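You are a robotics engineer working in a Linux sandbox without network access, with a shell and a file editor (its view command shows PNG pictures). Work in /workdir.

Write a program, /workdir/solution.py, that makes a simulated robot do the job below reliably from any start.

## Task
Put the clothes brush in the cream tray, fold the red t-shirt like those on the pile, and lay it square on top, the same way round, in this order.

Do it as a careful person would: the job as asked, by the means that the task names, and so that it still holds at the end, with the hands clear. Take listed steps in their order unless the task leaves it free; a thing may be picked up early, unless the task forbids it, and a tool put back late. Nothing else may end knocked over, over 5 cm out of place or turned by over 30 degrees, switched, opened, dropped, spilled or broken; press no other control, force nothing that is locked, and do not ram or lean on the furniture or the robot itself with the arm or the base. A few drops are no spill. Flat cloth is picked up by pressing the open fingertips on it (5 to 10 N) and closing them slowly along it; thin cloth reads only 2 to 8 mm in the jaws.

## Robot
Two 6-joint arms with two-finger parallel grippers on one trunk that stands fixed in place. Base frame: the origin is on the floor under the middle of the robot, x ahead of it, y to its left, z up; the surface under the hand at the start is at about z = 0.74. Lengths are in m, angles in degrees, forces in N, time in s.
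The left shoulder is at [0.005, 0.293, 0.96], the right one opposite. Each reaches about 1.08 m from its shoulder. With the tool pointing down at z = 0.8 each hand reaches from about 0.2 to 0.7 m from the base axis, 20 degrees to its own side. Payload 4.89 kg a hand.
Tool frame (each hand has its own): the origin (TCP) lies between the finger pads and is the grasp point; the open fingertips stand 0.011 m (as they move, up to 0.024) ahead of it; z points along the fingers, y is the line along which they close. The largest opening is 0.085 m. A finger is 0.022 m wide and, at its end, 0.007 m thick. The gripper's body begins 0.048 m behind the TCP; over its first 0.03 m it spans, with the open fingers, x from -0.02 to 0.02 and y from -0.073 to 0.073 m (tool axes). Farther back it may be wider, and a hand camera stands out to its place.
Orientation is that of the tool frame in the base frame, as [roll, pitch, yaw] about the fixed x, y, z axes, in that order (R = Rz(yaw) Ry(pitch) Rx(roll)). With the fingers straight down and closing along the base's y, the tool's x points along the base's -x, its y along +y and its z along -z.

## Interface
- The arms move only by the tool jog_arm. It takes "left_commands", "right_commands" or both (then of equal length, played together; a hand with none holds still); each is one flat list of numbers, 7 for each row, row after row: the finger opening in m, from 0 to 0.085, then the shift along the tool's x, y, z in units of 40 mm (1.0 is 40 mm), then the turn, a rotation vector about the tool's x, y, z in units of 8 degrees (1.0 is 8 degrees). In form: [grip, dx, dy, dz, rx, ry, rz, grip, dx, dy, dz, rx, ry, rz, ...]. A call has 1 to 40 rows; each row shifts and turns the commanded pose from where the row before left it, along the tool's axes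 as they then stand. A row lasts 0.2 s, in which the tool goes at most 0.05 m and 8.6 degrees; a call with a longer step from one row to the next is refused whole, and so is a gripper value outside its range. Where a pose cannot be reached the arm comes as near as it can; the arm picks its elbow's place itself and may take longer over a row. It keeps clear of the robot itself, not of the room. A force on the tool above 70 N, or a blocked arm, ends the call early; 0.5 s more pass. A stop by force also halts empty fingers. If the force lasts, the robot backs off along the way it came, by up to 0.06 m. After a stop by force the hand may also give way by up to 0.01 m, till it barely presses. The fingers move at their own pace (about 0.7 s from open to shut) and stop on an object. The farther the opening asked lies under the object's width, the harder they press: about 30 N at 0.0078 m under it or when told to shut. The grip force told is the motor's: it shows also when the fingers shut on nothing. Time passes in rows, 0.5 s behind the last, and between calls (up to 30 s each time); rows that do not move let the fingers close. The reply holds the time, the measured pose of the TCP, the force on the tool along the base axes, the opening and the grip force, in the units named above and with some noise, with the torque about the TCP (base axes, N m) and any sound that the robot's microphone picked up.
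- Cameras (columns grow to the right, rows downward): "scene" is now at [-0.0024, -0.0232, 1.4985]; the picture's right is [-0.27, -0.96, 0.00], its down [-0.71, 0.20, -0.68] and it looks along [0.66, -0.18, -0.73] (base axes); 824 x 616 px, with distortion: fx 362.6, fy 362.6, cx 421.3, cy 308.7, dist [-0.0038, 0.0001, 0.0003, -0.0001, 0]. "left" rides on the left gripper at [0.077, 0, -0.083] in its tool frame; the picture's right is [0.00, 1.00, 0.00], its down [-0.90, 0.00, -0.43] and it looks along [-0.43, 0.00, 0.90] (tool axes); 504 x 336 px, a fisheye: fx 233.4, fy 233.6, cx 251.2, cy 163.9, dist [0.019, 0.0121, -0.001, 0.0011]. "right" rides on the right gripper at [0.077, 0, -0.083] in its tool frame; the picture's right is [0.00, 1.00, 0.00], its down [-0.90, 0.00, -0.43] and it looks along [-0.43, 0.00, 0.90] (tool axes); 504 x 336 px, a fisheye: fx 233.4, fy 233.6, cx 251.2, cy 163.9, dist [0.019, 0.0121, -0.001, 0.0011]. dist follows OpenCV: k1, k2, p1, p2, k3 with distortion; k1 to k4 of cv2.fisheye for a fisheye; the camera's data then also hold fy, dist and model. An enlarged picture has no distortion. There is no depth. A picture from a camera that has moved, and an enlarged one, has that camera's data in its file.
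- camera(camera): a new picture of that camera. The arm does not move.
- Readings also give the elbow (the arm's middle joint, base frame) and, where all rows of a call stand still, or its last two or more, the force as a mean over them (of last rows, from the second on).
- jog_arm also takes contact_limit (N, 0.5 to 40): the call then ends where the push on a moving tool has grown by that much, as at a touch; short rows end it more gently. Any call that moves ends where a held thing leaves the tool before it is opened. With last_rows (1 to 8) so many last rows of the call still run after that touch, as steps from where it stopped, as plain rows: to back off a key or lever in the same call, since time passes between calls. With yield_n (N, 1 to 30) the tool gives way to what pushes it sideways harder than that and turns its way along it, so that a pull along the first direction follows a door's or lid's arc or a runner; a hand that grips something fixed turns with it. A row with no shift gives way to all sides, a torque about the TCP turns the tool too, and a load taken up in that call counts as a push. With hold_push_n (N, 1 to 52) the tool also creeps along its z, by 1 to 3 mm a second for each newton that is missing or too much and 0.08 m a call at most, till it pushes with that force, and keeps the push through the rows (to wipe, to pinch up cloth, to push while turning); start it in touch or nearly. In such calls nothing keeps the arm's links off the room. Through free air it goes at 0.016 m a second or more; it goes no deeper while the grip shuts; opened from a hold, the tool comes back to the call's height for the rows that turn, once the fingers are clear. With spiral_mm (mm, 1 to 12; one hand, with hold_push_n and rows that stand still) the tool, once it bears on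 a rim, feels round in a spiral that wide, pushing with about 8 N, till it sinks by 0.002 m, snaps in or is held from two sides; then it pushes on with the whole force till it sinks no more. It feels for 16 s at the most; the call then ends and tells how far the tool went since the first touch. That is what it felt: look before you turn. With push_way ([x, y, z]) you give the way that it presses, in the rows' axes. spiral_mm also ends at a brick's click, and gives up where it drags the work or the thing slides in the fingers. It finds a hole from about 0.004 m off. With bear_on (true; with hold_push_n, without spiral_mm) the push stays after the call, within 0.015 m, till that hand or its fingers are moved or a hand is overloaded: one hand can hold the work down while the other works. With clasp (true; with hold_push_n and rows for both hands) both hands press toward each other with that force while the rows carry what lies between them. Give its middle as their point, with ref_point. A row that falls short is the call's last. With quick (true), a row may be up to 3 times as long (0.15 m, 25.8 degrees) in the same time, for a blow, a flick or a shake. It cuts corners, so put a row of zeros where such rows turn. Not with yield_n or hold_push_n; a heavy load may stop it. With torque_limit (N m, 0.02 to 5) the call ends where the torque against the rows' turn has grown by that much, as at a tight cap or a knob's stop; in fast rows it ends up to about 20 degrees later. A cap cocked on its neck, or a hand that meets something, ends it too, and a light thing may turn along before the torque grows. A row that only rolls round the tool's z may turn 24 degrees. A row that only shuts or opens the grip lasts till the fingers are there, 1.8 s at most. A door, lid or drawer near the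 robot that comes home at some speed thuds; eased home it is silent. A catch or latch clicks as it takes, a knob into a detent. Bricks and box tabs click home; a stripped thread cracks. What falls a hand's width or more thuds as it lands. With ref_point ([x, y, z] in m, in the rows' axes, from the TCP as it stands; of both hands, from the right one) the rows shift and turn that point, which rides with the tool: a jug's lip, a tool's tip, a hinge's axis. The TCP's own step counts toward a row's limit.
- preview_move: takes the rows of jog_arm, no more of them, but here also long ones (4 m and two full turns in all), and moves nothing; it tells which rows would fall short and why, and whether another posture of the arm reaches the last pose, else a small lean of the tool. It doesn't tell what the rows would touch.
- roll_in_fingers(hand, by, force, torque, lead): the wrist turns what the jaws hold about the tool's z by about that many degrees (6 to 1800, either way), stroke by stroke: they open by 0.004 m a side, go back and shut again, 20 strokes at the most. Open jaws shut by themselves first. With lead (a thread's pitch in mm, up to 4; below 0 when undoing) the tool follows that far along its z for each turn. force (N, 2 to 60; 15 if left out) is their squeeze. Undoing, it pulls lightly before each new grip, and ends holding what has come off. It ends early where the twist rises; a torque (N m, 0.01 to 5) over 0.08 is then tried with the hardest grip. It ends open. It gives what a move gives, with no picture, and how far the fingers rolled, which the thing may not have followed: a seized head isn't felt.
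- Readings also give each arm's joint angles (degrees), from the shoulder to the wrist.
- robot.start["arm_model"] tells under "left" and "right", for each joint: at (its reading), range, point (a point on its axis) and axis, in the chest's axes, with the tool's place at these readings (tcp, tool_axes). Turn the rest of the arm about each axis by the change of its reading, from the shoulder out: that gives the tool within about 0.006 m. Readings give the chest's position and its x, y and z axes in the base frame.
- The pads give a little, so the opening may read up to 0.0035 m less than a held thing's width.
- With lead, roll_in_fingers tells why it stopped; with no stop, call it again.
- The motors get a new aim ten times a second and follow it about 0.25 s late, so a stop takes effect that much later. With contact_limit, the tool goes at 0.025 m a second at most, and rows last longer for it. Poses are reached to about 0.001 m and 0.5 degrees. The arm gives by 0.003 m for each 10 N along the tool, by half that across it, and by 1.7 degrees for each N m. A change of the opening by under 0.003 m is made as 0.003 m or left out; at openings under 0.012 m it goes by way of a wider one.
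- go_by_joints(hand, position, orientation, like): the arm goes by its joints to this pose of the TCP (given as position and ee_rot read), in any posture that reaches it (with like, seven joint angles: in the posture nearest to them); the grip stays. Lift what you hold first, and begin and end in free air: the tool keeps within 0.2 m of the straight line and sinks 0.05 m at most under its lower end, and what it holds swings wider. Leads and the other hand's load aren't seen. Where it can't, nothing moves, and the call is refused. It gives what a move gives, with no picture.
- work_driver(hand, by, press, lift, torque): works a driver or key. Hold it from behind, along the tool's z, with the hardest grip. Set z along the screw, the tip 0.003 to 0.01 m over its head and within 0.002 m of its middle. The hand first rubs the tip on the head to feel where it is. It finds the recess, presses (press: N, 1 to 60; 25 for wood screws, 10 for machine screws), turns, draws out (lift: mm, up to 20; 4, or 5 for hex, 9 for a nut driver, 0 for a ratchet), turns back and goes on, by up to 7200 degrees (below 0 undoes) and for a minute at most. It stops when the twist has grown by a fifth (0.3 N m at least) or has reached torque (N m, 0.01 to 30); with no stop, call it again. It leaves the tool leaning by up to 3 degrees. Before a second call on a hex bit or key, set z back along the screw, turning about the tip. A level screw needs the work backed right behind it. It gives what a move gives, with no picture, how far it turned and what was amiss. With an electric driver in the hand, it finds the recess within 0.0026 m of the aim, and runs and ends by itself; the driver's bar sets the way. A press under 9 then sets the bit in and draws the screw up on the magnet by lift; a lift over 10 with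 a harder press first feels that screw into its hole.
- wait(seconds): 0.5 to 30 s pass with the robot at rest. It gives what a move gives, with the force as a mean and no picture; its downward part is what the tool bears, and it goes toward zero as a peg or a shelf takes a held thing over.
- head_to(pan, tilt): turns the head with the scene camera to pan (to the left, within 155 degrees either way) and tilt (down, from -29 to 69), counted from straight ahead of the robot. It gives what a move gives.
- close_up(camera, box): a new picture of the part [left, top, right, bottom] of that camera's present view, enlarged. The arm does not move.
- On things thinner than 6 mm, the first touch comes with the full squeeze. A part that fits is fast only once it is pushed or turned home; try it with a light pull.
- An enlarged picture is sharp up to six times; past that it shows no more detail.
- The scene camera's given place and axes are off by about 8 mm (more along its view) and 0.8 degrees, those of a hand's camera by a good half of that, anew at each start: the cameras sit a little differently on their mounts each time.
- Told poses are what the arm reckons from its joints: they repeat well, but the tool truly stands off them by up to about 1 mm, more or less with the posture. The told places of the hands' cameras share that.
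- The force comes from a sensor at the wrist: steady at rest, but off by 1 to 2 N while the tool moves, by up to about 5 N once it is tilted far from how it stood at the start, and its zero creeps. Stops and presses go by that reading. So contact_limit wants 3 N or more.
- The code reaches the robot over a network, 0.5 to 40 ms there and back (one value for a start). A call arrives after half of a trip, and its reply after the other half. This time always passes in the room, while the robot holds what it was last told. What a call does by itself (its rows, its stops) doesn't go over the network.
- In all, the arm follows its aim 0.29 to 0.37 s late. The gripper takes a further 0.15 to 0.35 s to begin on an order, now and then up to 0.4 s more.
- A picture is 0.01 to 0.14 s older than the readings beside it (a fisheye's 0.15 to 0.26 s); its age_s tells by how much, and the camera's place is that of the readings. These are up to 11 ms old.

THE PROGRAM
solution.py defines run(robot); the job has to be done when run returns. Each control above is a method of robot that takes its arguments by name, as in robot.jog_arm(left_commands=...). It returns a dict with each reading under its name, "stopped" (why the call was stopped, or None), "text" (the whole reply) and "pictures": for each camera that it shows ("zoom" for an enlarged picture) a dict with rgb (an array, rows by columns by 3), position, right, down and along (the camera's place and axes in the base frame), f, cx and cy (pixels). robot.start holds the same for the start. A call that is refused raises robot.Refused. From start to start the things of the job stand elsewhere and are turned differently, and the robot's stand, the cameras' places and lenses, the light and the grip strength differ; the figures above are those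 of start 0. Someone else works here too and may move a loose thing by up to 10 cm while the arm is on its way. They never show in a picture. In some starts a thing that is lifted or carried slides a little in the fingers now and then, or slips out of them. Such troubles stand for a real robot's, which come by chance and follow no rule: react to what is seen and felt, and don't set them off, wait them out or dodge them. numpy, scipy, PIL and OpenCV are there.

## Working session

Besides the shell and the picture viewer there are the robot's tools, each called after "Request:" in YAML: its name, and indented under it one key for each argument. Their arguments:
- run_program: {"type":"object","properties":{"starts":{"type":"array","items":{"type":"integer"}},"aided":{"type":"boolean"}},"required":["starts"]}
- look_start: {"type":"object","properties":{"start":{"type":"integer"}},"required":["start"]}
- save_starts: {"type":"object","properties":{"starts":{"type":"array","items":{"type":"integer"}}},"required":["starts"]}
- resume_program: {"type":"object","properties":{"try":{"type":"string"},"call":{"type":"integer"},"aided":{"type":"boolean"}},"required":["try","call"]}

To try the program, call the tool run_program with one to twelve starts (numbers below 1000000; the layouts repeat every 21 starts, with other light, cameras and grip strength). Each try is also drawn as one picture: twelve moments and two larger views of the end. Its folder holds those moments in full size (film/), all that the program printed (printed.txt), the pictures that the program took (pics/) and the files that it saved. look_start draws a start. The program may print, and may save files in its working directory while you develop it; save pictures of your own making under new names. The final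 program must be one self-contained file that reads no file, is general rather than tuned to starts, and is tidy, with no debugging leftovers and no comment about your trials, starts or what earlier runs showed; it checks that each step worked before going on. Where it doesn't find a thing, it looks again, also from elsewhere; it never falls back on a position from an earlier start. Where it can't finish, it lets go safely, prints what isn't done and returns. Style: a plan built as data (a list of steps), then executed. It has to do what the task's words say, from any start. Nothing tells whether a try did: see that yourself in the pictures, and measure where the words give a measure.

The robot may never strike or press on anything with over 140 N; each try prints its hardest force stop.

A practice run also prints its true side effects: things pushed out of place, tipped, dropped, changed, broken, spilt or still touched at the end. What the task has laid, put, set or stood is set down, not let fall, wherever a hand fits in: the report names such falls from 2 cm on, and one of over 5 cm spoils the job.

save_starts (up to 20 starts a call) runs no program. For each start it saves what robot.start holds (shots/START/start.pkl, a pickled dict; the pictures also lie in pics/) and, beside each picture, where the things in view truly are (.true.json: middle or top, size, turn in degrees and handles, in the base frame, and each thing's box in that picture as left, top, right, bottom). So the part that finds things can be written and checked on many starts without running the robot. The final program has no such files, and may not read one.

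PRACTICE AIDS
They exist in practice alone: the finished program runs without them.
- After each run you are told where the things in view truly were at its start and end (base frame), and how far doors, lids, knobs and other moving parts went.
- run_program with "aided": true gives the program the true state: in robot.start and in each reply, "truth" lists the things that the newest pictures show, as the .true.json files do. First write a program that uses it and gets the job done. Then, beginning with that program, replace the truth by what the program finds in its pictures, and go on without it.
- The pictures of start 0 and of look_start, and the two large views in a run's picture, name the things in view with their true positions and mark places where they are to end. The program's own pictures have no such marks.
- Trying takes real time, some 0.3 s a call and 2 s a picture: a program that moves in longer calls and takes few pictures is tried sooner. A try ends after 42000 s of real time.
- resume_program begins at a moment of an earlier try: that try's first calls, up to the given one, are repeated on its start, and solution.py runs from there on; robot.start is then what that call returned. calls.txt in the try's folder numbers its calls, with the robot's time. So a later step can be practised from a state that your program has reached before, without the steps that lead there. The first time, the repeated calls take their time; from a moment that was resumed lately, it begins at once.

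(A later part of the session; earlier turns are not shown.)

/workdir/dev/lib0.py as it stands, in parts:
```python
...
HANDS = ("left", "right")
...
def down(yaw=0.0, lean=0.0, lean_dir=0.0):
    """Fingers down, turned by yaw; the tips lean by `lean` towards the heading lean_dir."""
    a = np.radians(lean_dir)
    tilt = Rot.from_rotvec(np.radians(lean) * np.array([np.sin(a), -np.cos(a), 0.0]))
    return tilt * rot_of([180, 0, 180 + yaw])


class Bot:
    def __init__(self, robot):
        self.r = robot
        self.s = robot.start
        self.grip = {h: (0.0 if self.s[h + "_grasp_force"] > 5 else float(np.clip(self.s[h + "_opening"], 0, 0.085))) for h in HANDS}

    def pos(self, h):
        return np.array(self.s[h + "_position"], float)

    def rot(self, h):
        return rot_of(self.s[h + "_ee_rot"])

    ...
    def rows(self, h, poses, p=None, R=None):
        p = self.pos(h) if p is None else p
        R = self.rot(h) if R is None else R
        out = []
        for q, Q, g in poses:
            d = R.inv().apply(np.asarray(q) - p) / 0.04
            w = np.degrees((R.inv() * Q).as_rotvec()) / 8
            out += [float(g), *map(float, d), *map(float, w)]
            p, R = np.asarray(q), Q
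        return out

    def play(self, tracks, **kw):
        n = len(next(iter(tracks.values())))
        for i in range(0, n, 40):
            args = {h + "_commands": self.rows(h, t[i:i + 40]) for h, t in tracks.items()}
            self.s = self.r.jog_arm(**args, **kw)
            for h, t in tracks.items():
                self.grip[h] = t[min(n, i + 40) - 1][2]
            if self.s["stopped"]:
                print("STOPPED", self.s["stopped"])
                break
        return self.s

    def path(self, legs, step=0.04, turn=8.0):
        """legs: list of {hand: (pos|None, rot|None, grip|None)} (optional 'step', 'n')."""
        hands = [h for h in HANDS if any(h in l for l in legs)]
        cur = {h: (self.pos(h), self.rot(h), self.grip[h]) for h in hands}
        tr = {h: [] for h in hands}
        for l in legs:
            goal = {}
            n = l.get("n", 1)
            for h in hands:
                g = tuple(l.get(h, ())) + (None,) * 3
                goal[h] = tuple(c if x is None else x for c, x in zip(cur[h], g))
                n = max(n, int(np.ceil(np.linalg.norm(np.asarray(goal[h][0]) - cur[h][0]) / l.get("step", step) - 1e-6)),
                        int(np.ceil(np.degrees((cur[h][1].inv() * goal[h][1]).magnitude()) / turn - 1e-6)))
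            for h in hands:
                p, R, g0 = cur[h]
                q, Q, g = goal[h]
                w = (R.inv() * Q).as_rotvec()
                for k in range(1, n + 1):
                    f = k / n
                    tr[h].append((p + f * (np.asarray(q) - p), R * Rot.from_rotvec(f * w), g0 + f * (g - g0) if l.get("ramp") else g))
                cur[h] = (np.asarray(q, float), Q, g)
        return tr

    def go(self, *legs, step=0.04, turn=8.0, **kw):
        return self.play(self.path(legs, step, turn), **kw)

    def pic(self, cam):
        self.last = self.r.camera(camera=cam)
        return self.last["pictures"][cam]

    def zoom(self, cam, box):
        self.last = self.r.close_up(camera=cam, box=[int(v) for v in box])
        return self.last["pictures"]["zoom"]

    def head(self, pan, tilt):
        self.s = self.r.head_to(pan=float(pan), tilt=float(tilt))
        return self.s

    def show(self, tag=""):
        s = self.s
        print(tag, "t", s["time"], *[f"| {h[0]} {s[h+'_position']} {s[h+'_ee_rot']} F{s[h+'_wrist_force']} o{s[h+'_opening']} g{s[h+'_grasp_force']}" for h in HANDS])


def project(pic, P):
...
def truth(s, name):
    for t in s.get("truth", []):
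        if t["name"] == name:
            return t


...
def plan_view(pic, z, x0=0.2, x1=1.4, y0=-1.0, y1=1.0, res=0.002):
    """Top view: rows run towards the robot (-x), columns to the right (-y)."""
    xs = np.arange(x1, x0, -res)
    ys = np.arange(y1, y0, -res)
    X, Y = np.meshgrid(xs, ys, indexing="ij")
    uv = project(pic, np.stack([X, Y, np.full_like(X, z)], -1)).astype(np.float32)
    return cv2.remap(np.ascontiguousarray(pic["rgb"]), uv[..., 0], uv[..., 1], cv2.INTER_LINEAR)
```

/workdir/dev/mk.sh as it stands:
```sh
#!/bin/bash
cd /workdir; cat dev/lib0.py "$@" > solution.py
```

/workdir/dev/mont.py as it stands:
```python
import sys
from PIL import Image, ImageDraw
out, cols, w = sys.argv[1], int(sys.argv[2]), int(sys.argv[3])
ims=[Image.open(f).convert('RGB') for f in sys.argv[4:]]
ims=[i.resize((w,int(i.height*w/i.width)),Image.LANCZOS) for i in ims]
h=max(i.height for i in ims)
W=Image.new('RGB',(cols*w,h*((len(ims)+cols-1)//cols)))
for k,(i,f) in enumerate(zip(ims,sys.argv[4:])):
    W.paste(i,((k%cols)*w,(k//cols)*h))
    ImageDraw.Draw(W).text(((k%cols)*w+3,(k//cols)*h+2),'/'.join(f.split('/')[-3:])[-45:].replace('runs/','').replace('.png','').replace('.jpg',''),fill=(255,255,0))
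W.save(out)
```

```bash
cd /workdir; python3 - <<'EOF'
s=open('dev/lib0.py').read()
s=s.replace('''        self.grip = {h: (0.0''','''        self.t0 = time.time()
        self.cmd = {h: (self.pos(h), self.rot(h)) for h in HANDS}
        self.grip = {h: (0.0''')
s=s.replace('''        p = self.pos(h) if p is None else p
        R = self.rot(h) if R is None else R
''','''        p, R = self.cmd[h]
''')
s=s.replace('''            for h, t in tracks.items():
                self.grip[h] = t[min(n, i + 40) - 1][2]
            if self.s["stopped"]:
                print("STOPPED", self.s["stopped"])
                break''','''            bad = bool(self.s["stopped"])
            for h, t in tracks.items():
                p, R, self.grip[h] = t[min(n, i + 40) - 1]
                self.cmd[h] = (np.asarray(p, float), R)
                if np.linalg.norm(self.pos(h) - p) > 0.012 or (self.rot(h).inv() * R).magnitude() > 0.06:
                    bad = True
            if bad or "hold_push_n" in kw:
                for h in tracks:
                    self.cmd[h] = (self.pos(h), self.rot(h))
            if bad:
                print("STOPPED", self.s["stopped"], self.s["text"].split("head pan")[-1])
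                break''')
s=s.replace("cur = {h: (self.pos(h), self.rot(h), self.grip[h]) for h in hands}","cur = {h: (*self.cmd[h], self.grip[h]) for h in hands}")
s=s.replace('''        print(tag, "t", s["time"], *[f"| {h[0]} {s[h+'_position']} {s[h+'_ee_rot']} F{s[h+'_wrist_force']} o{s[h+'_opening']} g{s[h+'_grasp_force']}" for h in HANDS])''',
'''        print(tag, "t", s["time"], "real %.0f" % (time.time() - self.t0), *[f"| {h[0]} {np.round(s[h+'_position'],3).tolist()} F{s[h+'_wrist_force']} o{s[h+'_opening']} g{s[h+'_grasp_force']}" for h in HANDS])

    def tell(self):
        t = truth(self.last, "red t-shirt")
        print("    ", t and {k: t[k] for k in t if k in ("own_corners", "neck", "lies_open", "top_z")})''')
s+='''

BASE = {"left": np.array([0.06, 0.42]), "right": np.array([0.06, -0.42])}
OTHER = {"left": "right", "right": "left"}
SIDE = {"left": 1.0, "right": -1.0}
TZ = 0.74


def tip(g):
    return float(np.interp(g, [0, 0.015, 0.03, 0.045, 0.06, 0.085], [0.0236, 0.0239, 0.0234, 0.0213, 0.0185, 0.0106]))


def heading(h, p):
    d = np.asarray(p[:2]) - BASE[h]
    return np.degrees(np.arctan2(d[1], d[0]))


def radial(h, p, lean, yaw=None):
    a = heading(h, p)
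    return down(a if yaw is None else yaw, lean, a)


def red(rgb):
    f = np.log(cv2.GaussianBlur(rgb.astype(np.float32), (0, 0), 0.7) + 4)
    return (f[..., 0] - f[..., 1] - 1.2 * np.maximum(f[..., 1] - f[..., 2], 0) > 0.4) & (f[..., 0] > np.log(22))


def red_points(pic, z=TZ + 0.004, res=0.003):
    m = red(plan_view(pic, z, 0.2, 1.4, -1, 1, res))
    m = cv2.morphologyEx(m.astype(np.uint8), cv2.MORPH_OPEN, np.ones((2, 2)))
    i, j = np.nonzero(m)
    return np.stack([1.4 - res * i, 1 - res * j], 1)


def pinch_legs(grasps, g0=0.06, press=0.0015, over=0.04):
    """grasps: {hand: (xy, rot)}"""
    at = lambda z, g: {h: ([xy[0], xy[1], TZ + z], R, g) for h, (xy, R) in grasps.items()}
    return [at(tip(g0) + over, g0), dict(at(tip(g0) + 0.006, g0), step=0.025), dict(at(tip(g0) - press, g0), n=2),
            dict(at(tip(g0) - press, g0 * 0.75), n=1), dict(at(tip(g0 * 0.75) - press, g0 * 0.5), n=1), dict(at(tip(g0 * 0.5) - press, g0 * 0.25), n=1),
            dict(at(tip(0) - press, 0.0), n=3)]
'''
open('dev/lib0.py','w').write(s)
EOF
cat > dev/e4.py <<'EOF'

def hang_and_regrasp(b, h, spot, release):
    o = OTHER[h]
    sd = SIDE[h]
    top = np.array([spot[0] - 0.02, spot[1] + sd * 0.03, 1.76])
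    p = b.cmd[h][0]
    b.go({h: ([p[0], p[1], 1.1],)}, {h: (top, radial(h, top, 95))}, step=0.049, turn=8.5)
    b.show("high")
    b.head(np.degrees(np.arctan2(spot[1], spot[0])), 22)
    b.pic("scene"); b.tell()
    t = truth(b.last, "red t-shirt")
    low = min(c[2] for c in t["own_corners"])
    z1 = 1.76 - (low - 0.74) + 0.0
    a = np.array([spot[0], spot[1], min(z1, 1.76)])
    e = a + [0.12, sd * 0.2, -0.27]
    b.go({h: (a, radial(h, a, 95))}, {h: (e, radial(h, e, 75)), "step": 0.035}, step=0.049)
    b.head(np.degrees(np.arctan2(spot[1], spot[0])), 45)
    pic = b.pic("scene"); b.tell()
    u = project(pic, [spot[0], spot[1], 0.76])
    pic = b.zoom("scene", [u[0] - 120, u[1] - 110, u[0] + 120, u[1] + 70])
    P = red_points(pic)
    P = P[np.linalg.norm(P - spot, axis=1) < 0.2]
    d = P - e[:2]
    r = np.linalg.norm(d, axis=1)
    k = np.argmax(r * (d @ (a - e)[:2] > 0))
    end = P[k]
    near = P[np.linalg.norm(P - end, axis=1) < 0.05]
    way = near.mean(0) - end
    way /= np.linalg.norm(way)
    g = end + 0.028 * way
    yaw = np.degrees(np.arctan2(way[1], way[0]))
    yaw = (yaw - heading(o, g) + 90) % 180 - 90 + heading(o, g)
    print("tip", end, "yaw", yaw)
    b.go({o: ([g[0], g[1], 0.9], down(yaw), 0.06)}, *pinch_legs({o: (g, down(yaw))}), step=0.049)
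    b.show("pinched")
    return g


def run(robot):
    b = Bot(robot)
    heap = np.array(truth(b.s, "red t-shirt")["centre"])
    tray = np.array(truth(b.s, "cream tray")["centre"])
    b.go({"left": ([heap[0], heap[1], 0.95], radial("left", heap, 10)), "right": ([0.45, -0.45, 1.0],)})
    b.go({"left": ([heap[0], heap[1], 0.83],)}, {"left": (None, None, 0.0), "n": 4})
    spot = np.array([tray[0] + 0.0, tray[1] - 0.36])
    g = hang_and_regrasp(b, "left", spot, True)
    e = np.array([spot[0] + 0.2, spot[1] + 0.15, 1.0])
    b.go({"left": (e, radial("left", e, 40)), "right": ([g[0], g[1], 0.85],)}, {"left": (None, None, 0.085), "n": 3}, {"left": ([0.45, 0.5, 1.05], down())}, step=0.049)
    b.show("released")
    g = hang_and_regrasp(b, "right", spot, False)
    L, R = np.array([0.6, 0.4, 1.4]), np.array([0.6, -0.4, 1.4])
    b.go({"left": ([g[0], g[1] + 0.1, 1.0],)}, {"left": (L, down(0, 60, 0)), "right": (R, down(0, 60, 0))}, step=0.049)
    b.head(0, 25)
    b.pic("scene"); b.tell()
    b.show("spread")
EOF
dev/mk.sh dev/e4.py
```

```text
(no output)
```

Request:
run_program:
  starts: [8,14]
  aided: true

```text
start 8: the program ran to its end; ended at 68 s after 22 calls; force stops 0; side effects: staff tee is still touched; picture: runs/007_start8/film.png
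truly, at the start (base frame, m): clothes brush middle [0.658, -0.372, 0.794], turned -76.0 degrees; staff tray top [0.553, 0.391, 0.744], turned -86.0 degrees; red t-shirt middle [0.704, 0.03, 0.781], its own corners (two of the hem, then the upper outer ends) [[0.578, 0.097, 0.742], [0.707, 0.048, 0.741], [0.606, -0.031, 0.743], [0.649, 0.12, 0.741]], the middle of its top edge [0.841, -0.003, 0.749], 13% lying open; folded red t-shirt middle [0.702, -0.436, 0.769], turned -87.0 degrees; folded red t-shirt middle [0.72, -0.444, 0.749], turned -89.0 degrees; cream tray middle [0.553, 0.391, 0.751], turned -86.0 degrees
truly, at the end (base frame, m): clothes brush middle [0.658, -0.372, 0.794], turned -76.0 degrees; staff tray top [0.553, 0.391, 0.744], turned -86.0 degrees; red t-shirt middle [0.625, -0.048, 1.276], its own corners (two of the hem, then the upper outer ends) [[0.588, 0.386, 1.389], [0.675, 0.207, 1.037], [0.658, -0.247, 0.994], [0.598, -0.135, 1.262]], the middle of its top edge [0.616, -0.384, 1.35], 13% lying open
high t 12.9 real 158 | l [0.532, 0.061, 1.759] F[-3.3, -2.1, 0.2] o0.012 g24.6 | r [0.451, -0.45, 1.0] F[0.0, 0.0, 0.5] o0.0852 g0.0
     {'top_z': 1.805, 'own_corners': [[0.504, -0.002, 1.476], [0.57, 0.008, 1.638], [0.575, -0.072, 1.532], [0.569, 0.11, 1.245]], 'lies_open': 0.09, 'neck': [0.607, -0.073, 1.428]}
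     {'top_z': 1.025, 'own_corners': [[0.619, 0.122, 0.773], [0.723, 0.193, 0.847], [0.737, 0.081, 0.764], [0.593, 0.085, 0.741]], 'lies_open': 0.14, 'neck': [0.735, 0.041, 0.763]}
tip [ 0.722 -0.011] yaw 107.84643281285341
pinched t 32.4 real 454 | l [0.674, 0.231, 0.985] F[-4.5, -0.6, -0.2] o0.012 g23.8 | r [0.715, 0.017, 0.765] F[0.9, -0.1, 5.3] o0.0041 g9.4
released t 38.7 real 531 | l [0.451, 0.5, 1.049] F[0.3, -0.4, -0.4] o0.0852 g0.0 | r [0.713, 0.015, 0.851] F[0.2, 0.5, -0.3] o0.0041 g9.1
high t 43.4 real 582 | l [0.451, 0.5, 1.049] F[0.0, -0.2, -0.3] o0.0852 g0.0 | r [0.533, 0.001, 1.761] F[-5.2, 0.9, -0.3] o0.0036 g8.0
     {'top_z': 1.787, 'own_corners': [[0.52, 0.087, 1.134], [0.535, 0.002, 1.062], [0.625, 0.035, 1.359], [0.547, 0.03, 1.53]], 'lies_open': 0.07, 'neck': [0.58, 0.014, 1.74]}
     {'top_z': 1.188, 'own_corners': [[0.577, 0.098, 0.753], [0.577, 0.021, 0.742], [0.768, -0.162, 0.757], [0.696, -0.129, 0.926]], 'lies_open': 0.16, 'neck': [0.72, -0.175, 1.137]}
tip [0.608 0.091] yaw -71.25584512651058
pinched t 61.7 real 842 | l [0.619, 0.064, 0.768] F[-1.5, -0.7, 15.6] o0.0079 g16.2 | r [0.672, -0.169, 1.168] F[-2.7, 1.1, 0.0] o0.0036 g7.9
     {'top_z': 1.426, 'own_corners': [[0.588, 0.386, 1.389], [0.675, 0.207, 1.037], [0.658, -0.247, 0.994], [0.598, -0.135, 1.262]], 'lies_open': 0.13, 'neck': [0.616, -0.384, 1.35]}
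spread t 67.9 real 946 | l [0.6, 0.392, 1.402] F[-4.0, -25.5, -1.8] o0.0084 g24.1 | r [0.599, -0.391, 1.403] F[-1.2, 28.0, -0.6] o0.0065 g26.8

start 14: the program ran to its end; ended at 60 s after 22 calls; force stops 0; side effects: staff tee is still touched; picture: runs/007_start14/film.png
truly, at the start (base frame, m): clothes brush middle [0.612, -0.324, 0.794], turned -93.0 degrees; staff tray top [0.454, 0.354, 0.744], turned -91.0 degrees; red t-shirt middle [0.578, 0.013, 0.781], its own corners (two of the hem, then the upper outer ends) [[0.444, 0.064, 0.742], [0.579, 0.031, 0.741], [0.488, -0.06, 0.743], [0.513, 0.095, 0.741]], the middle of its top edge [0.717, -0.004, 0.749], 13% lying open; folded red t-shirt middle [0.635, -0.398, 0.769], turned -104.0 degrees; folded red t-shirt middle [0.648, -0.406, 0.749], turned -106.0 degrees; cream tray middle [0.454, 0.354, 0.751], turned -91.0 degrees
truly, at the end (base frame, m): clothes brush middle [0.612, -0.324, 0.794], turned -93.0 degrees; staff tray top [0.46, 0.354, 0.744], turned -92.0 degrees; red t-shirt middle [0.628, -0.032, 1.33], its own corners (two of the hem, then the upper outer ends) [[0.658, 0.09, 1.142], [0.615, 0.397, 1.374], [0.61, 0.055, 1.099], [0.646, -0.391, 1.326]], the middle of its top edge [0.635, -0.279, 1.25], 14% lying open
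high t 10.9 real 126 | l [0.433, 0.025, 1.76] F[-0.1, 3.8, 2.4] o0.0123 g20.9 | r [0.45, -0.45, 1.0] F[-0.1, 0.0, -0.1] o0.0851 g0.0
     {'top_z': 1.815, 'own_corners': [[0.508, -0.061, 1.519], [0.513, -0.066, 1.67], [0.566, 0.017, 1.511], [0.5, -0.06, 1.381]], 'lies_open': 0.08, 'neck': [0.512, 0.003, 1.399]}
     {'top_z': 0.893, 'own_corners': [[0.566, 0.002, 0.755], [0.666, 0.092, 0.754], [0.623, 0.094, 0.741], [0.509, -0.094, 0.741]], 'lies_open': 0.17, 'neck': [0.553, -0.01, 0.746]}
tip [ 0.383 -0.071] yaw 40.14123673903896
pinched t 30.1 real 483 | l [0.573, 0.194, 0.849] F[0.4, 3.7, 3.9] o0.0116 g20.6 | r [0.405, -0.052, 0.766] F[1.2, -0.6, 7.8] o0.0061 g11.0
released t 35.2 real 556 | l [0.45, 0.501, 1.049] F[0.8, 0.5, 0.5] o0.0851 g0.2 | r [0.405, -0.053, 0.851] F[0.0, -0.4, -0.6] o0.0051 g20.8
high t 40.0 real 616 | l [0.449, 0.5, 1.05] F[0.2, 0.2, 0.9] o0.0851 g0.1 | r [0.434, -0.036, 1.762] F[0.7, -1.9, -0.7] o0.0051 g20.8
     {'top_z': 1.792, 'own_corners': [[0.485, -0.008, 1.282], [0.512, 0.043, 1.118], [0.423, -0.021, 1.267], [0.438, -0.005, 1.714]], 'lies_open': 0.08, 'neck': [0.472, -0.078, 1.611]}
     {'top_z': 1.139, 'own_corners': [[0.574, -0.106, 0.742], [0.535, 0.079, 0.742], [0.512, -0.094, 0.741], [0.588, -0.178, 1.053]], 'lies_open': 0.16, 'neck': [0.607, -0.253, 0.947]}
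tip [0.533 0.1  ] yaw -93.01695841336473
pinched t 54.1 real 895 | l [0.533, 0.072, 0.767] F[2.0, -0.2, 13.7] o0.0065 g12.2 | r [0.573, -0.206, 1.113] F[1.0, -0.9, -0.2] o0.0051 g21.0
     {'top_z': 1.428, 'own_corners': [[0.658, 0.09, 1.142], [0.615, 0.397, 1.374], [0.61, 0.055, 1.099], [0.646, -0.391, 1.326]], 'lies_open': 0.14, 'neck': [0.635, -0.279, 1.25]}
spread t 59.9 real 1002 | l [0.598, 0.396, 1.402] F[0.4, -13.0, 1.6] o0.0068 g20.1 | r [0.598, -0.397, 1.402] F[0.4, 15.6, -0.6] o0.0065 g21.2
```

```bash
cd /workdir; paste runs/007_start8/calls.txt runs/007_start14/calls.txt | tr '\n' ';'; python3 dev/mont.py pics/m.png 4 412 $(ls runs/007_start8/pics/*{scene,zoom}.png | sort| tail -n +2) $(ls runs/007_start14/pics/*{scene,zoom}.png | sort | tail -n +2)
```

```text
1 3.1 s jog_arm	1 2.2 s jog_arm;2 8.3 s jog_arm	2 6.4 s jog_arm;3 12.9 s jog_arm	3 10.9 s jog_arm;4 14.2 s head_to	4 12.3 s head_to;5 14.2 s camera	5 12.3 s camera;6 19.3 s jog_arm	6 17.9 s jog_arm;7 20.6 s head_to	7 19.2 s head_to;8 20.6 s camera	8 19.2 s camera;9 20.7 s close_up	9 19.2 s close_up;10 32.4 s jog_arm	10 30.1 s jog_arm;11 38.7 s jog_arm	11 35.2 s jog_arm;12 43.4 s jog_arm	12 40.0 s jog_arm;13 44.7 s head_to	13 41.3 s head_to;14 44.8 s camera	14 41.3 s camera;15 49.0 s jog_arm	15 45.9 s jog_arm;16 50.3 s head_to	16 47.2 s head_to;17 50.3 s camera	17 47.2 s camera;18 50.4 s close_up	18 47.2 s close_up;19 61.7 s jog_arm	19 54.1 s jog_arm;20 66.6 s jog_arm	20 58.7 s jog_arm;21 67.9 s head_to	21 59.9 s head_to;22 67.9 s camera	22 59.9 s camera;
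```

View /workdir/pics/m.png

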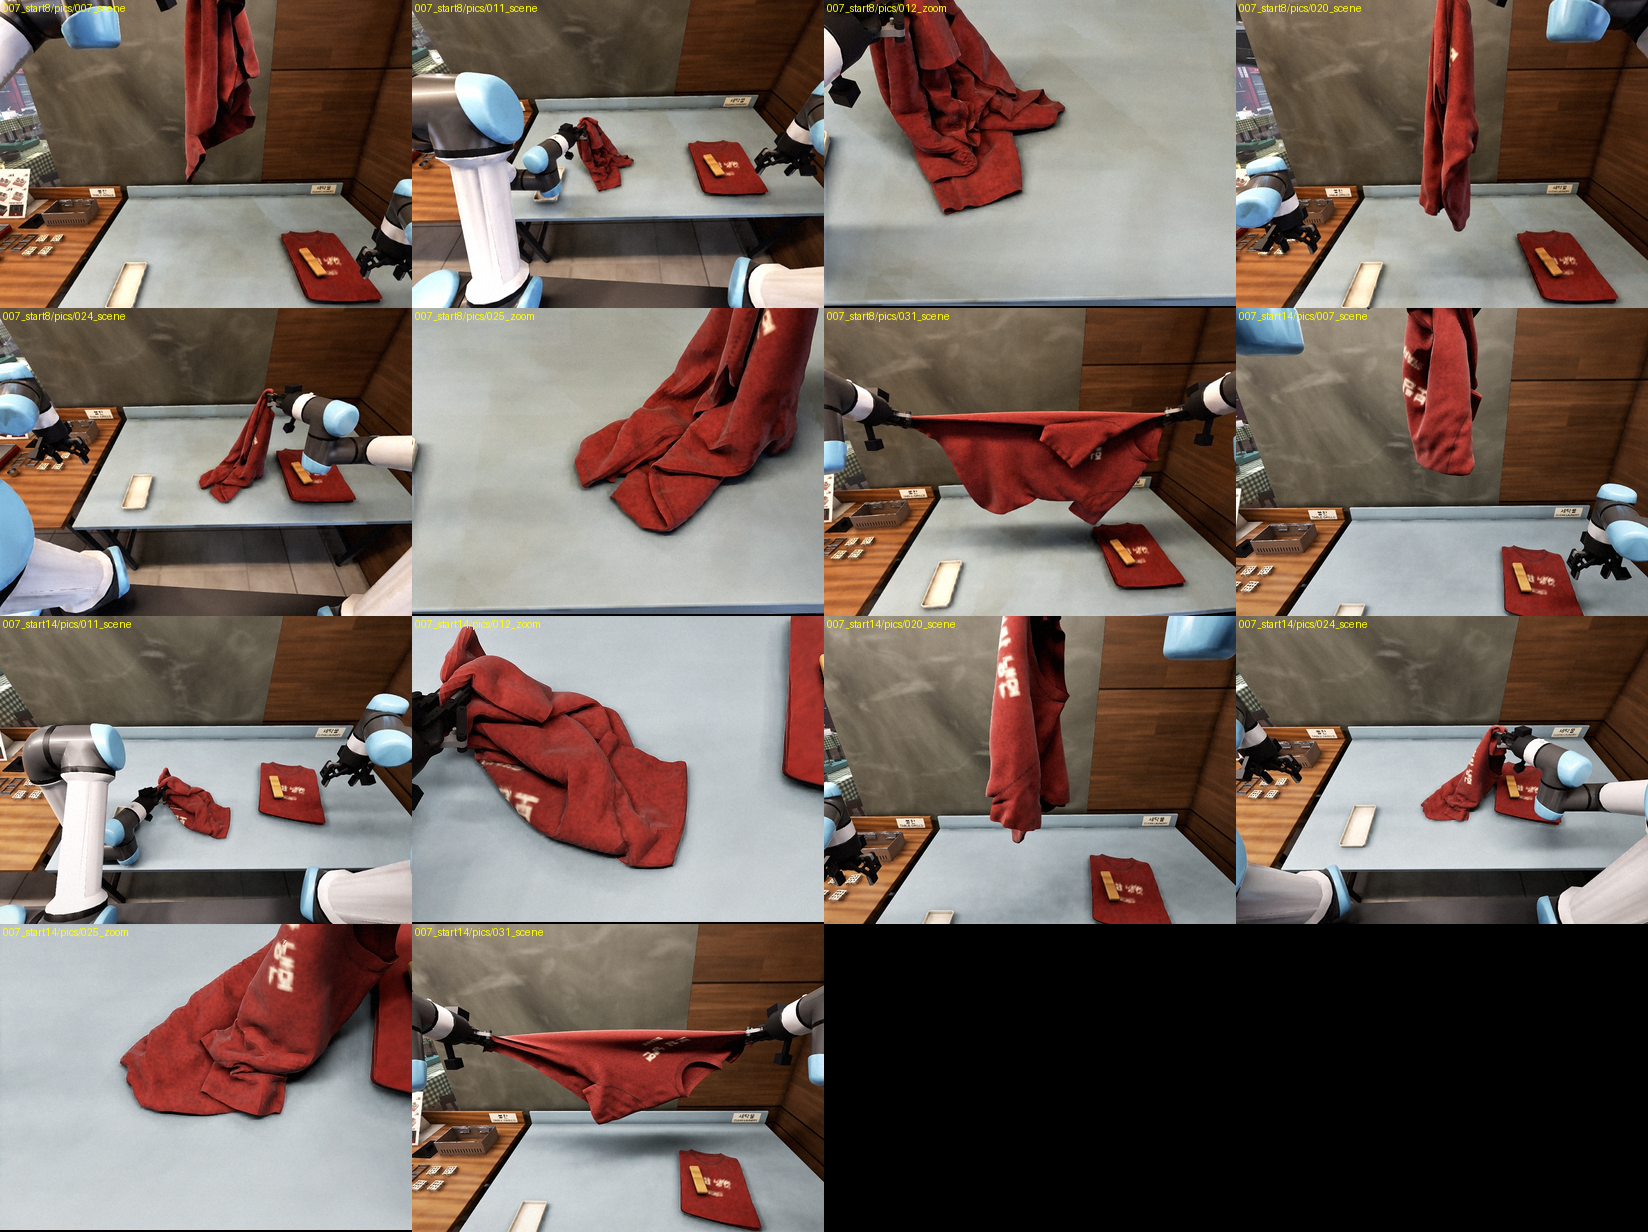

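```bash
cd /workdir
cat > dev/e5.py <<'EOF'

def run(robot):
    b = Bot(robot)
    h = "left"
    def T(tag, *legs, **kw):
        t = b.s["time"]
        n = len(next(iter(b.path(legs, 0.049, 8.5).values())))
        b.go(*legs, step=0.049, turn=8.5, **kw)
        print(tag, "rows", n, "nominal %.1f" % (0.2 * n + 0.5), "took %.1f" % (b.s["time"] - t), b.s[h + "_opening"], b.s[h + "_wrist_force"])
    T("move", {h: ([0.5, 0.22, 1.0],)})
    T("shut1", {h: (None, None, 0.0)})
    T("open1", {h: (None, None, 0.085)})
    T("shut4", {h: (None, None, 0.0), "n": 4})
    T("open4", {h: (None, None, 0.085), "n": 4})
    T("ramp4", {h: (None, None, 0.0), "n": 4, "ramp": True})
    T("open while moving", {h: ([0.5, 0.22, 0.9], None, 0.06)})
    T("ramp moving", {h: ([0.5, 0.22, 0.904], None, 0.0), "n": 4, "ramp": True})
    T("open while moving", {h: ([0.5, 0.22, 1.0], None, 0.06)})
    T("ramp moving2", {h: ([0.5, 0.22, 1.01], None, 0.0), "n": 4, "ramp": True})
    T("yaw", {h: (None, down(90), 0.06)})
    T("yaw+move", {h: ([0.5, 0.22, 0.85], down(0), 0.06)})
    for leg in pinch_legs({h: ([0.5, 0.22], down(0))}):
        T("  leg", leg)
    T("up", {h: ([0.5, 0.22, 0.85], down(0), 0.06)})
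    T("pinch", *pinch_legs({h: ([0.5, 0.22], down(0))}))
    T("up", {h: ([0.5, 0.22, 1.0], down(0), 0.06)})
    for tr in ([([0.5, 0.22, 1.0 + 0.1 * k], down(), 0.06) for k in (1, 2, 3, 3)], [([0.5, 0.22, 1.3 - 0.148 * k], down(), 0.06) for k in (1, 2, 2)]):
        t = b.s["time"]
        b.play({h: tr}, quick=True)
        print("quick", b.s["time"] - t, b.s["left_position"])
    t = b.s["time"]; b.head(10, 40); print("head", b.s["time"] - t)
    t = b.s["time"]; b.head(11, 40); print("head", b.s["time"] - t)
EOF
dev/mk.sh dev/e5.py
```

```text
(no output)
```

Request:
run_program:
  starts: [8]
  aided: true

```text
start 8: the program ran to its end; ended at 49 s after 26 calls; force stops 0; side effects: none; picture: runs/008_start8/film.png
truly, at the start (base frame, m): clothes brush middle [0.658, -0.372, 0.794], turned -76.0 degrees; staff tray top [0.553, 0.391, 0.744], turned -86.0 degrees; red t-shirt middle [0.704, 0.03, 0.781], its own corners (two of the hem, then the upper outer ends) [[0.578, 0.097, 0.742], [0.707, 0.048, 0.741], [0.606, -0.031, 0.743], [0.649, 0.12, 0.741]], the middle of its top edge [0.841, -0.003, 0.749], 13% lying open; folded red t-shirt middle [0.702, -0.436, 0.769], turned -87.0 degrees; folded red t-shirt middle [0.72, -0.444, 0.749], turned -89.0 degrees; cream tray middle [0.553, 0.391, 0.751], turned -86.0 degrees
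truly, at the end (base frame, m): clothes brush middle [0.658, -0.372, 0.794], turned -76.0 degrees; staff tray top [0.553, 0.391, 0.744], turned -86.0 degrees; red t-shirt middle [0.704, 0.03, 0.781], its own corners (two of the hem, then the upper outer ends) [[0.578, 0.097, 0.742], [0.707, 0.048, 0.741], [0.606, -0.031, 0.743], [0.649, 0.12, 0.741]], the middle of its top edge [0.841, -0.003, 0.749], 13% lying open; folded red t-shirt middle [0.702, -0.436, 0.769], turned -87.0 degrees; folded red t-shirt middle [0.72, -0.444, 0.749], turned -89.0 degrees; cream tray middle [0.553, 0.391, 0.751], turned -86.0 degrees
move rows 5 nominal 1.5 took 1.7 0.0852 [0.3, -0.1, 0.2]
shut1 rows 1 nominal 0.7 took 1.8 0.0 [0.6, -0.3, 0.3]
open1 rows 1 nominal 0.7 took 1.9 0.0852 [0.2, 0.0, 0.2]
shut4 rows 4 nominal 1.3 took 2.6 0.0 [0.1, -0.1, 0.0]
open4 rows 4 nominal 1.3 took 2.4 0.0852 [0.6, -0.1, -0.2]
ramp4 rows 4 nominal 1.3 took 2.5 0.0 [0.6, -0.2, -0.3]
open while moving rows 3 nominal 1.1 took 1.2 0.0605 [0.3, -0.4, 0.2]
ramp moving rows 4 nominal 1.3 took 1.5 0.0 [0.0, -0.2, -0.4]
open while moving rows 2 nominal 0.9 took 1.0 0.06 [0.3, 0.1, -0.1]
ramp moving2 rows 4 nominal 1.3 took 1.5 0.0 [0.4, 0.1, -0.7]
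yaw rows 11 nominal 2.7 took 2.8 0.0595 [0.0, -0.2, -0.3]
yaw+move rows 11 nominal 2.7 took 2.9 0.0595 [-0.1, 0.1, 0.2]
  leg rows 2 nominal 0.9 took 1.0 0.0595 [0.5, -0.2, 0.2]
  leg rows 2 nominal 0.9 took 1.0 0.0595 [0.8, -0.4, 0.0]
  leg rows 2 nominal 0.9 took 1.1 0.06 [0.4, 0.0, 3.4]
  leg rows 1 nominal 0.7 took 1.4 0.0427 [-2.3, -1.5, 12.4]
STOPPED stopped in row 1 (left hand): the held thing left the tool; the commanded pose is now the measured one , tilt: [1.7, 47.2]
stopped in row 1 (left hand): the held thing left the tool; the commanded pose is now the measured one
  leg rows 1 nominal 0.7 took 1.6 0.0293 [-0.3, -0.2, -0.5]
  leg rows 1 nominal 0.7 took 0.8 0.0156 [-2.3, 1.8, 6.6]
  leg rows 3 nominal 1.1 took 6.1 0.0012 [-1.0, -0.2, 6.1]
up rows 2 nominal 0.9 took 1.6 0.0605 [0.2, -0.4, -0.2]
STOPPED stopped in row 10 (left hand): the held thing left the tool; the commanded pose is now the measured one , tilt: [1.7, 47.2]
stopped in row 10 (left hand): the held thing left the tool; the commanded pose is now the measured one
pinch rows 12 nominal 2.9 took 4.6 0.0 [1.0, -0.8, 1.0]
up rows 5 nominal 1.5 took 1.6 0.0607 [0.2, 0.0, -0.4]
quick 1.3999999999999986 [0.5004, 0.2211, 1.3006]
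quick 1.2999999999999972 [0.5001, 0.2207, 1.0042]
head 1.1000000000000014
head 1.1000000000000014
```

```bash
cd /workdir
cat > dev/lib1.py <<'EOF'


from scipy import ndimage


def unit(deg):
    a = np.radians(deg)
    return np.array([np.cos(a), np.sin(a)])


def find_front_edge(pic, centre):
    """Heading of the table's depth direction and the offset of its front edge along it."""
    res = 0.005
    x0, x1, y0, y1 = -0.2, 1.5, -1.3, 1.1
    v = plan_view(pic, TZ, x0, x1, y0, y1, res).astype(np.float32)
    seen = v.sum(2) > 0
    f = np.log(cv2.GaussianBlur(v, (0, 0), 1.0) + 6)
    X, Y = np.meshgrid(np.arange(x1, x0, -res), np.arange(y1, y0, -res), indexing="ij")
    r = np.hypot(X - centre[0], Y - centre[1])
    ref = np.median(f[(r < 0.3) & seen & ~red(v)], axis=0)
    d = f - ref
    lum = d.mean(2)
    chroma = np.linalg.norm(d - lum[..., None], axis=2)
    like = np.exp(-(chroma / 0.07) ** 2 - (lum / 0.5) ** 2)
    gx, gy = [-g for g in np.gradient(like)]
    ok = cv2.erode(seen.astype(np.uint8), np.ones((9, 9))) > 0
    ok &= (r < 0.95) & (np.hypot(gx, gy) > 0.02)
    P, G = np.stack([X[ok], Y[ok]], 1), np.stack([gx[ok], gy[ok]], 1)
    best = (0, 0, 0)
    for a in np.arange(-70, 70, 0.25):
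        n = unit(a)
        s = (P - centre) @ n
        hist, _ = np.histogram(s, np.arange(-0.7, -0.1, res), weights=G @ n)
        hist = ndimage.gaussian_filter1d(hist, 1.0)
        k = np.argmax(hist)
        if hist[k] > best[0]:
            best = (hist[k], a, centre @ n - 0.7 + (k + 0.5) * res)
    return best[1], best[2], like
EOF
python3 - <<'EOF'
import sys,pickle,json
exec(open('dev/lib0.py').read()+open('dev/lib1.py').read())
ims=[]
for i in range(20):
    s=pickle.load(open(f'shots/{i}/start.pkl','rb'))
    T={}
    for c in ['scene','left','right']:
        for t in json.load(open(f'shots/{i}/pics/000_{c}.true.json'))['things']: T[t['name']]=t
    t0=time.time()
    a,d,like=find_front_edge(s['pictures']['scene'],np.array(T['red t-shirt']['centre'][:2]))
    n=unit(a); l=unit(a+90)
    uv=lambda k:(np.round([np.array(T[k]['centre'][:2])@n-d,np.array(T[k]['centre'][:2])@l],2) if k in T else None)
    print(i,a,round(d,3),'tray',uv('cream tray'),round(T['cream tray']['yaw']+90-a),'pile',uv('folded red t-shirt'),'heap',uv('red t-shirt'),'%.2f'%(time.time()-t0))
    res=0.005
    us=np.arange(1.0,-0.2,-res); vs=np.array(T['cream tray']['centre'][:2])@l+np.arange(0.4,-1.6,-res)
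    U,V=np.meshgrid(us,vs,indexing='ij')
    P=(U+d)[...,None]*n+V[...,None]*l
    q=project(s['pictures']['scene'],np.dstack([P,np.full_like(U,0.74)])).astype(np.float32)
    v=cv2.remap(s['pictures']['scene']['rgb'],q[...,0],q[...,1],cv2.INTER_LINEAR)
    for u in (0,0.8): cv2.line(v,(0,int((1-u)/res)),(400,int((1-u)/res)),(0,255,0),1)
    cv2.putText(v,str(i),(5,20),0,0.7,(255,255,255),2)
    ims.append(v)
cv2.imwrite('pics/m.png',np.vstack([np.hstack(ims[k:k+4]) for k in range(0,20,4)])[...,::-1])
EOF
```

```text
0 2.75 0.403 tray [0.19 0.14] -1 pile [ 0.3  -0.75] heap [ 0.3  -0.33] 0.84
1 -2.5 0.495 tray [0.17 0.51] 0 pile [ 0.28 -0.37] heap [0.31 0.16] 0.59
2 -6.25 0.339 tray [0.18 0.6 ] -1 pile [ 0.37 -0.29] heap [0.33 0.23] 0.59
3 -2.25 0.408 tray [0.16 0.29] 0 pile [ 0.27 -0.49] heap [ 0.32 -0.13] 0.57
4 5.25 0.494 tray [0.16 0.28] 0 pile None heap [ 0.28 -0.17] 0.54
5 -1.0 0.361 tray [0.18 0.57] 0 pile [ 0.29 -0.34] heap [0.32 0.15] 0.55
6 -5.25 0.556 tray [0.16 0.44] -1 pile [ 0.22 -0.34] heap [0.26 0.09] 0.54
7 -41.5 0.551 tray [0.17 0.44] 0 pile [ 0.23 -0.42] heap [0.3  0.09] 0.51
8 4.5 0.407 tray [0.18 0.35] 0 pile [ 0.28 -0.5 ] heap [ 0.3  -0.03] 0.46
9 1.0 0.447 tray [0.18 0.41] 0 pile None heap [ 0.22 -0.03] 0.38
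10 1.0 0.494 tray [0.19 0.4 ] -1 pile [ 0.35 -0.45] heap [ 0.37 -0.03] 0.42
11 7.75 0.537 tray [0.16 0.38] -2 pile [ 0.32 -0.5 ] heap [ 0.24 -0.1 ] 0.42
12 2.5 0.325 tray [0.17 0.62] 0 pile [ 0.26 -0.12] heap [0.33 0.21] 0.34
13 -0.5 0.456 tray [0.19 0.36] 0 pile None heap [ 0.25 -0.01] 0.31
14 0.25 0.266 tray [0.19 0.35] -1 pile [ 0.38 -0.41] heap [0.31 0.01] 0.33
15 4.75 0.377 tray [0.17 0.37] 0 pile [ 0.36 -0.45] heap [ 0.23 -0.03] 0.38
16 6.5 0.445 tray [0.18 0.24] 0 pile [ 0.31 -0.56] heap [ 0.25 -0.22] 0.44
17 8.0 0.497 tray [0.19 0.49] -1 pile [ 0.26 -0.32] heap [0.34 0.05] 0.35
18 -5.5 0.484 tray [0.19 0.55] 0 pile None heap [0.31 0.07] 0.32
19 -3.5 0.309 tray [0.17 0.44] 0 pile [ 0.34 -0.42] heap [0.25 0.06] 0.49
```

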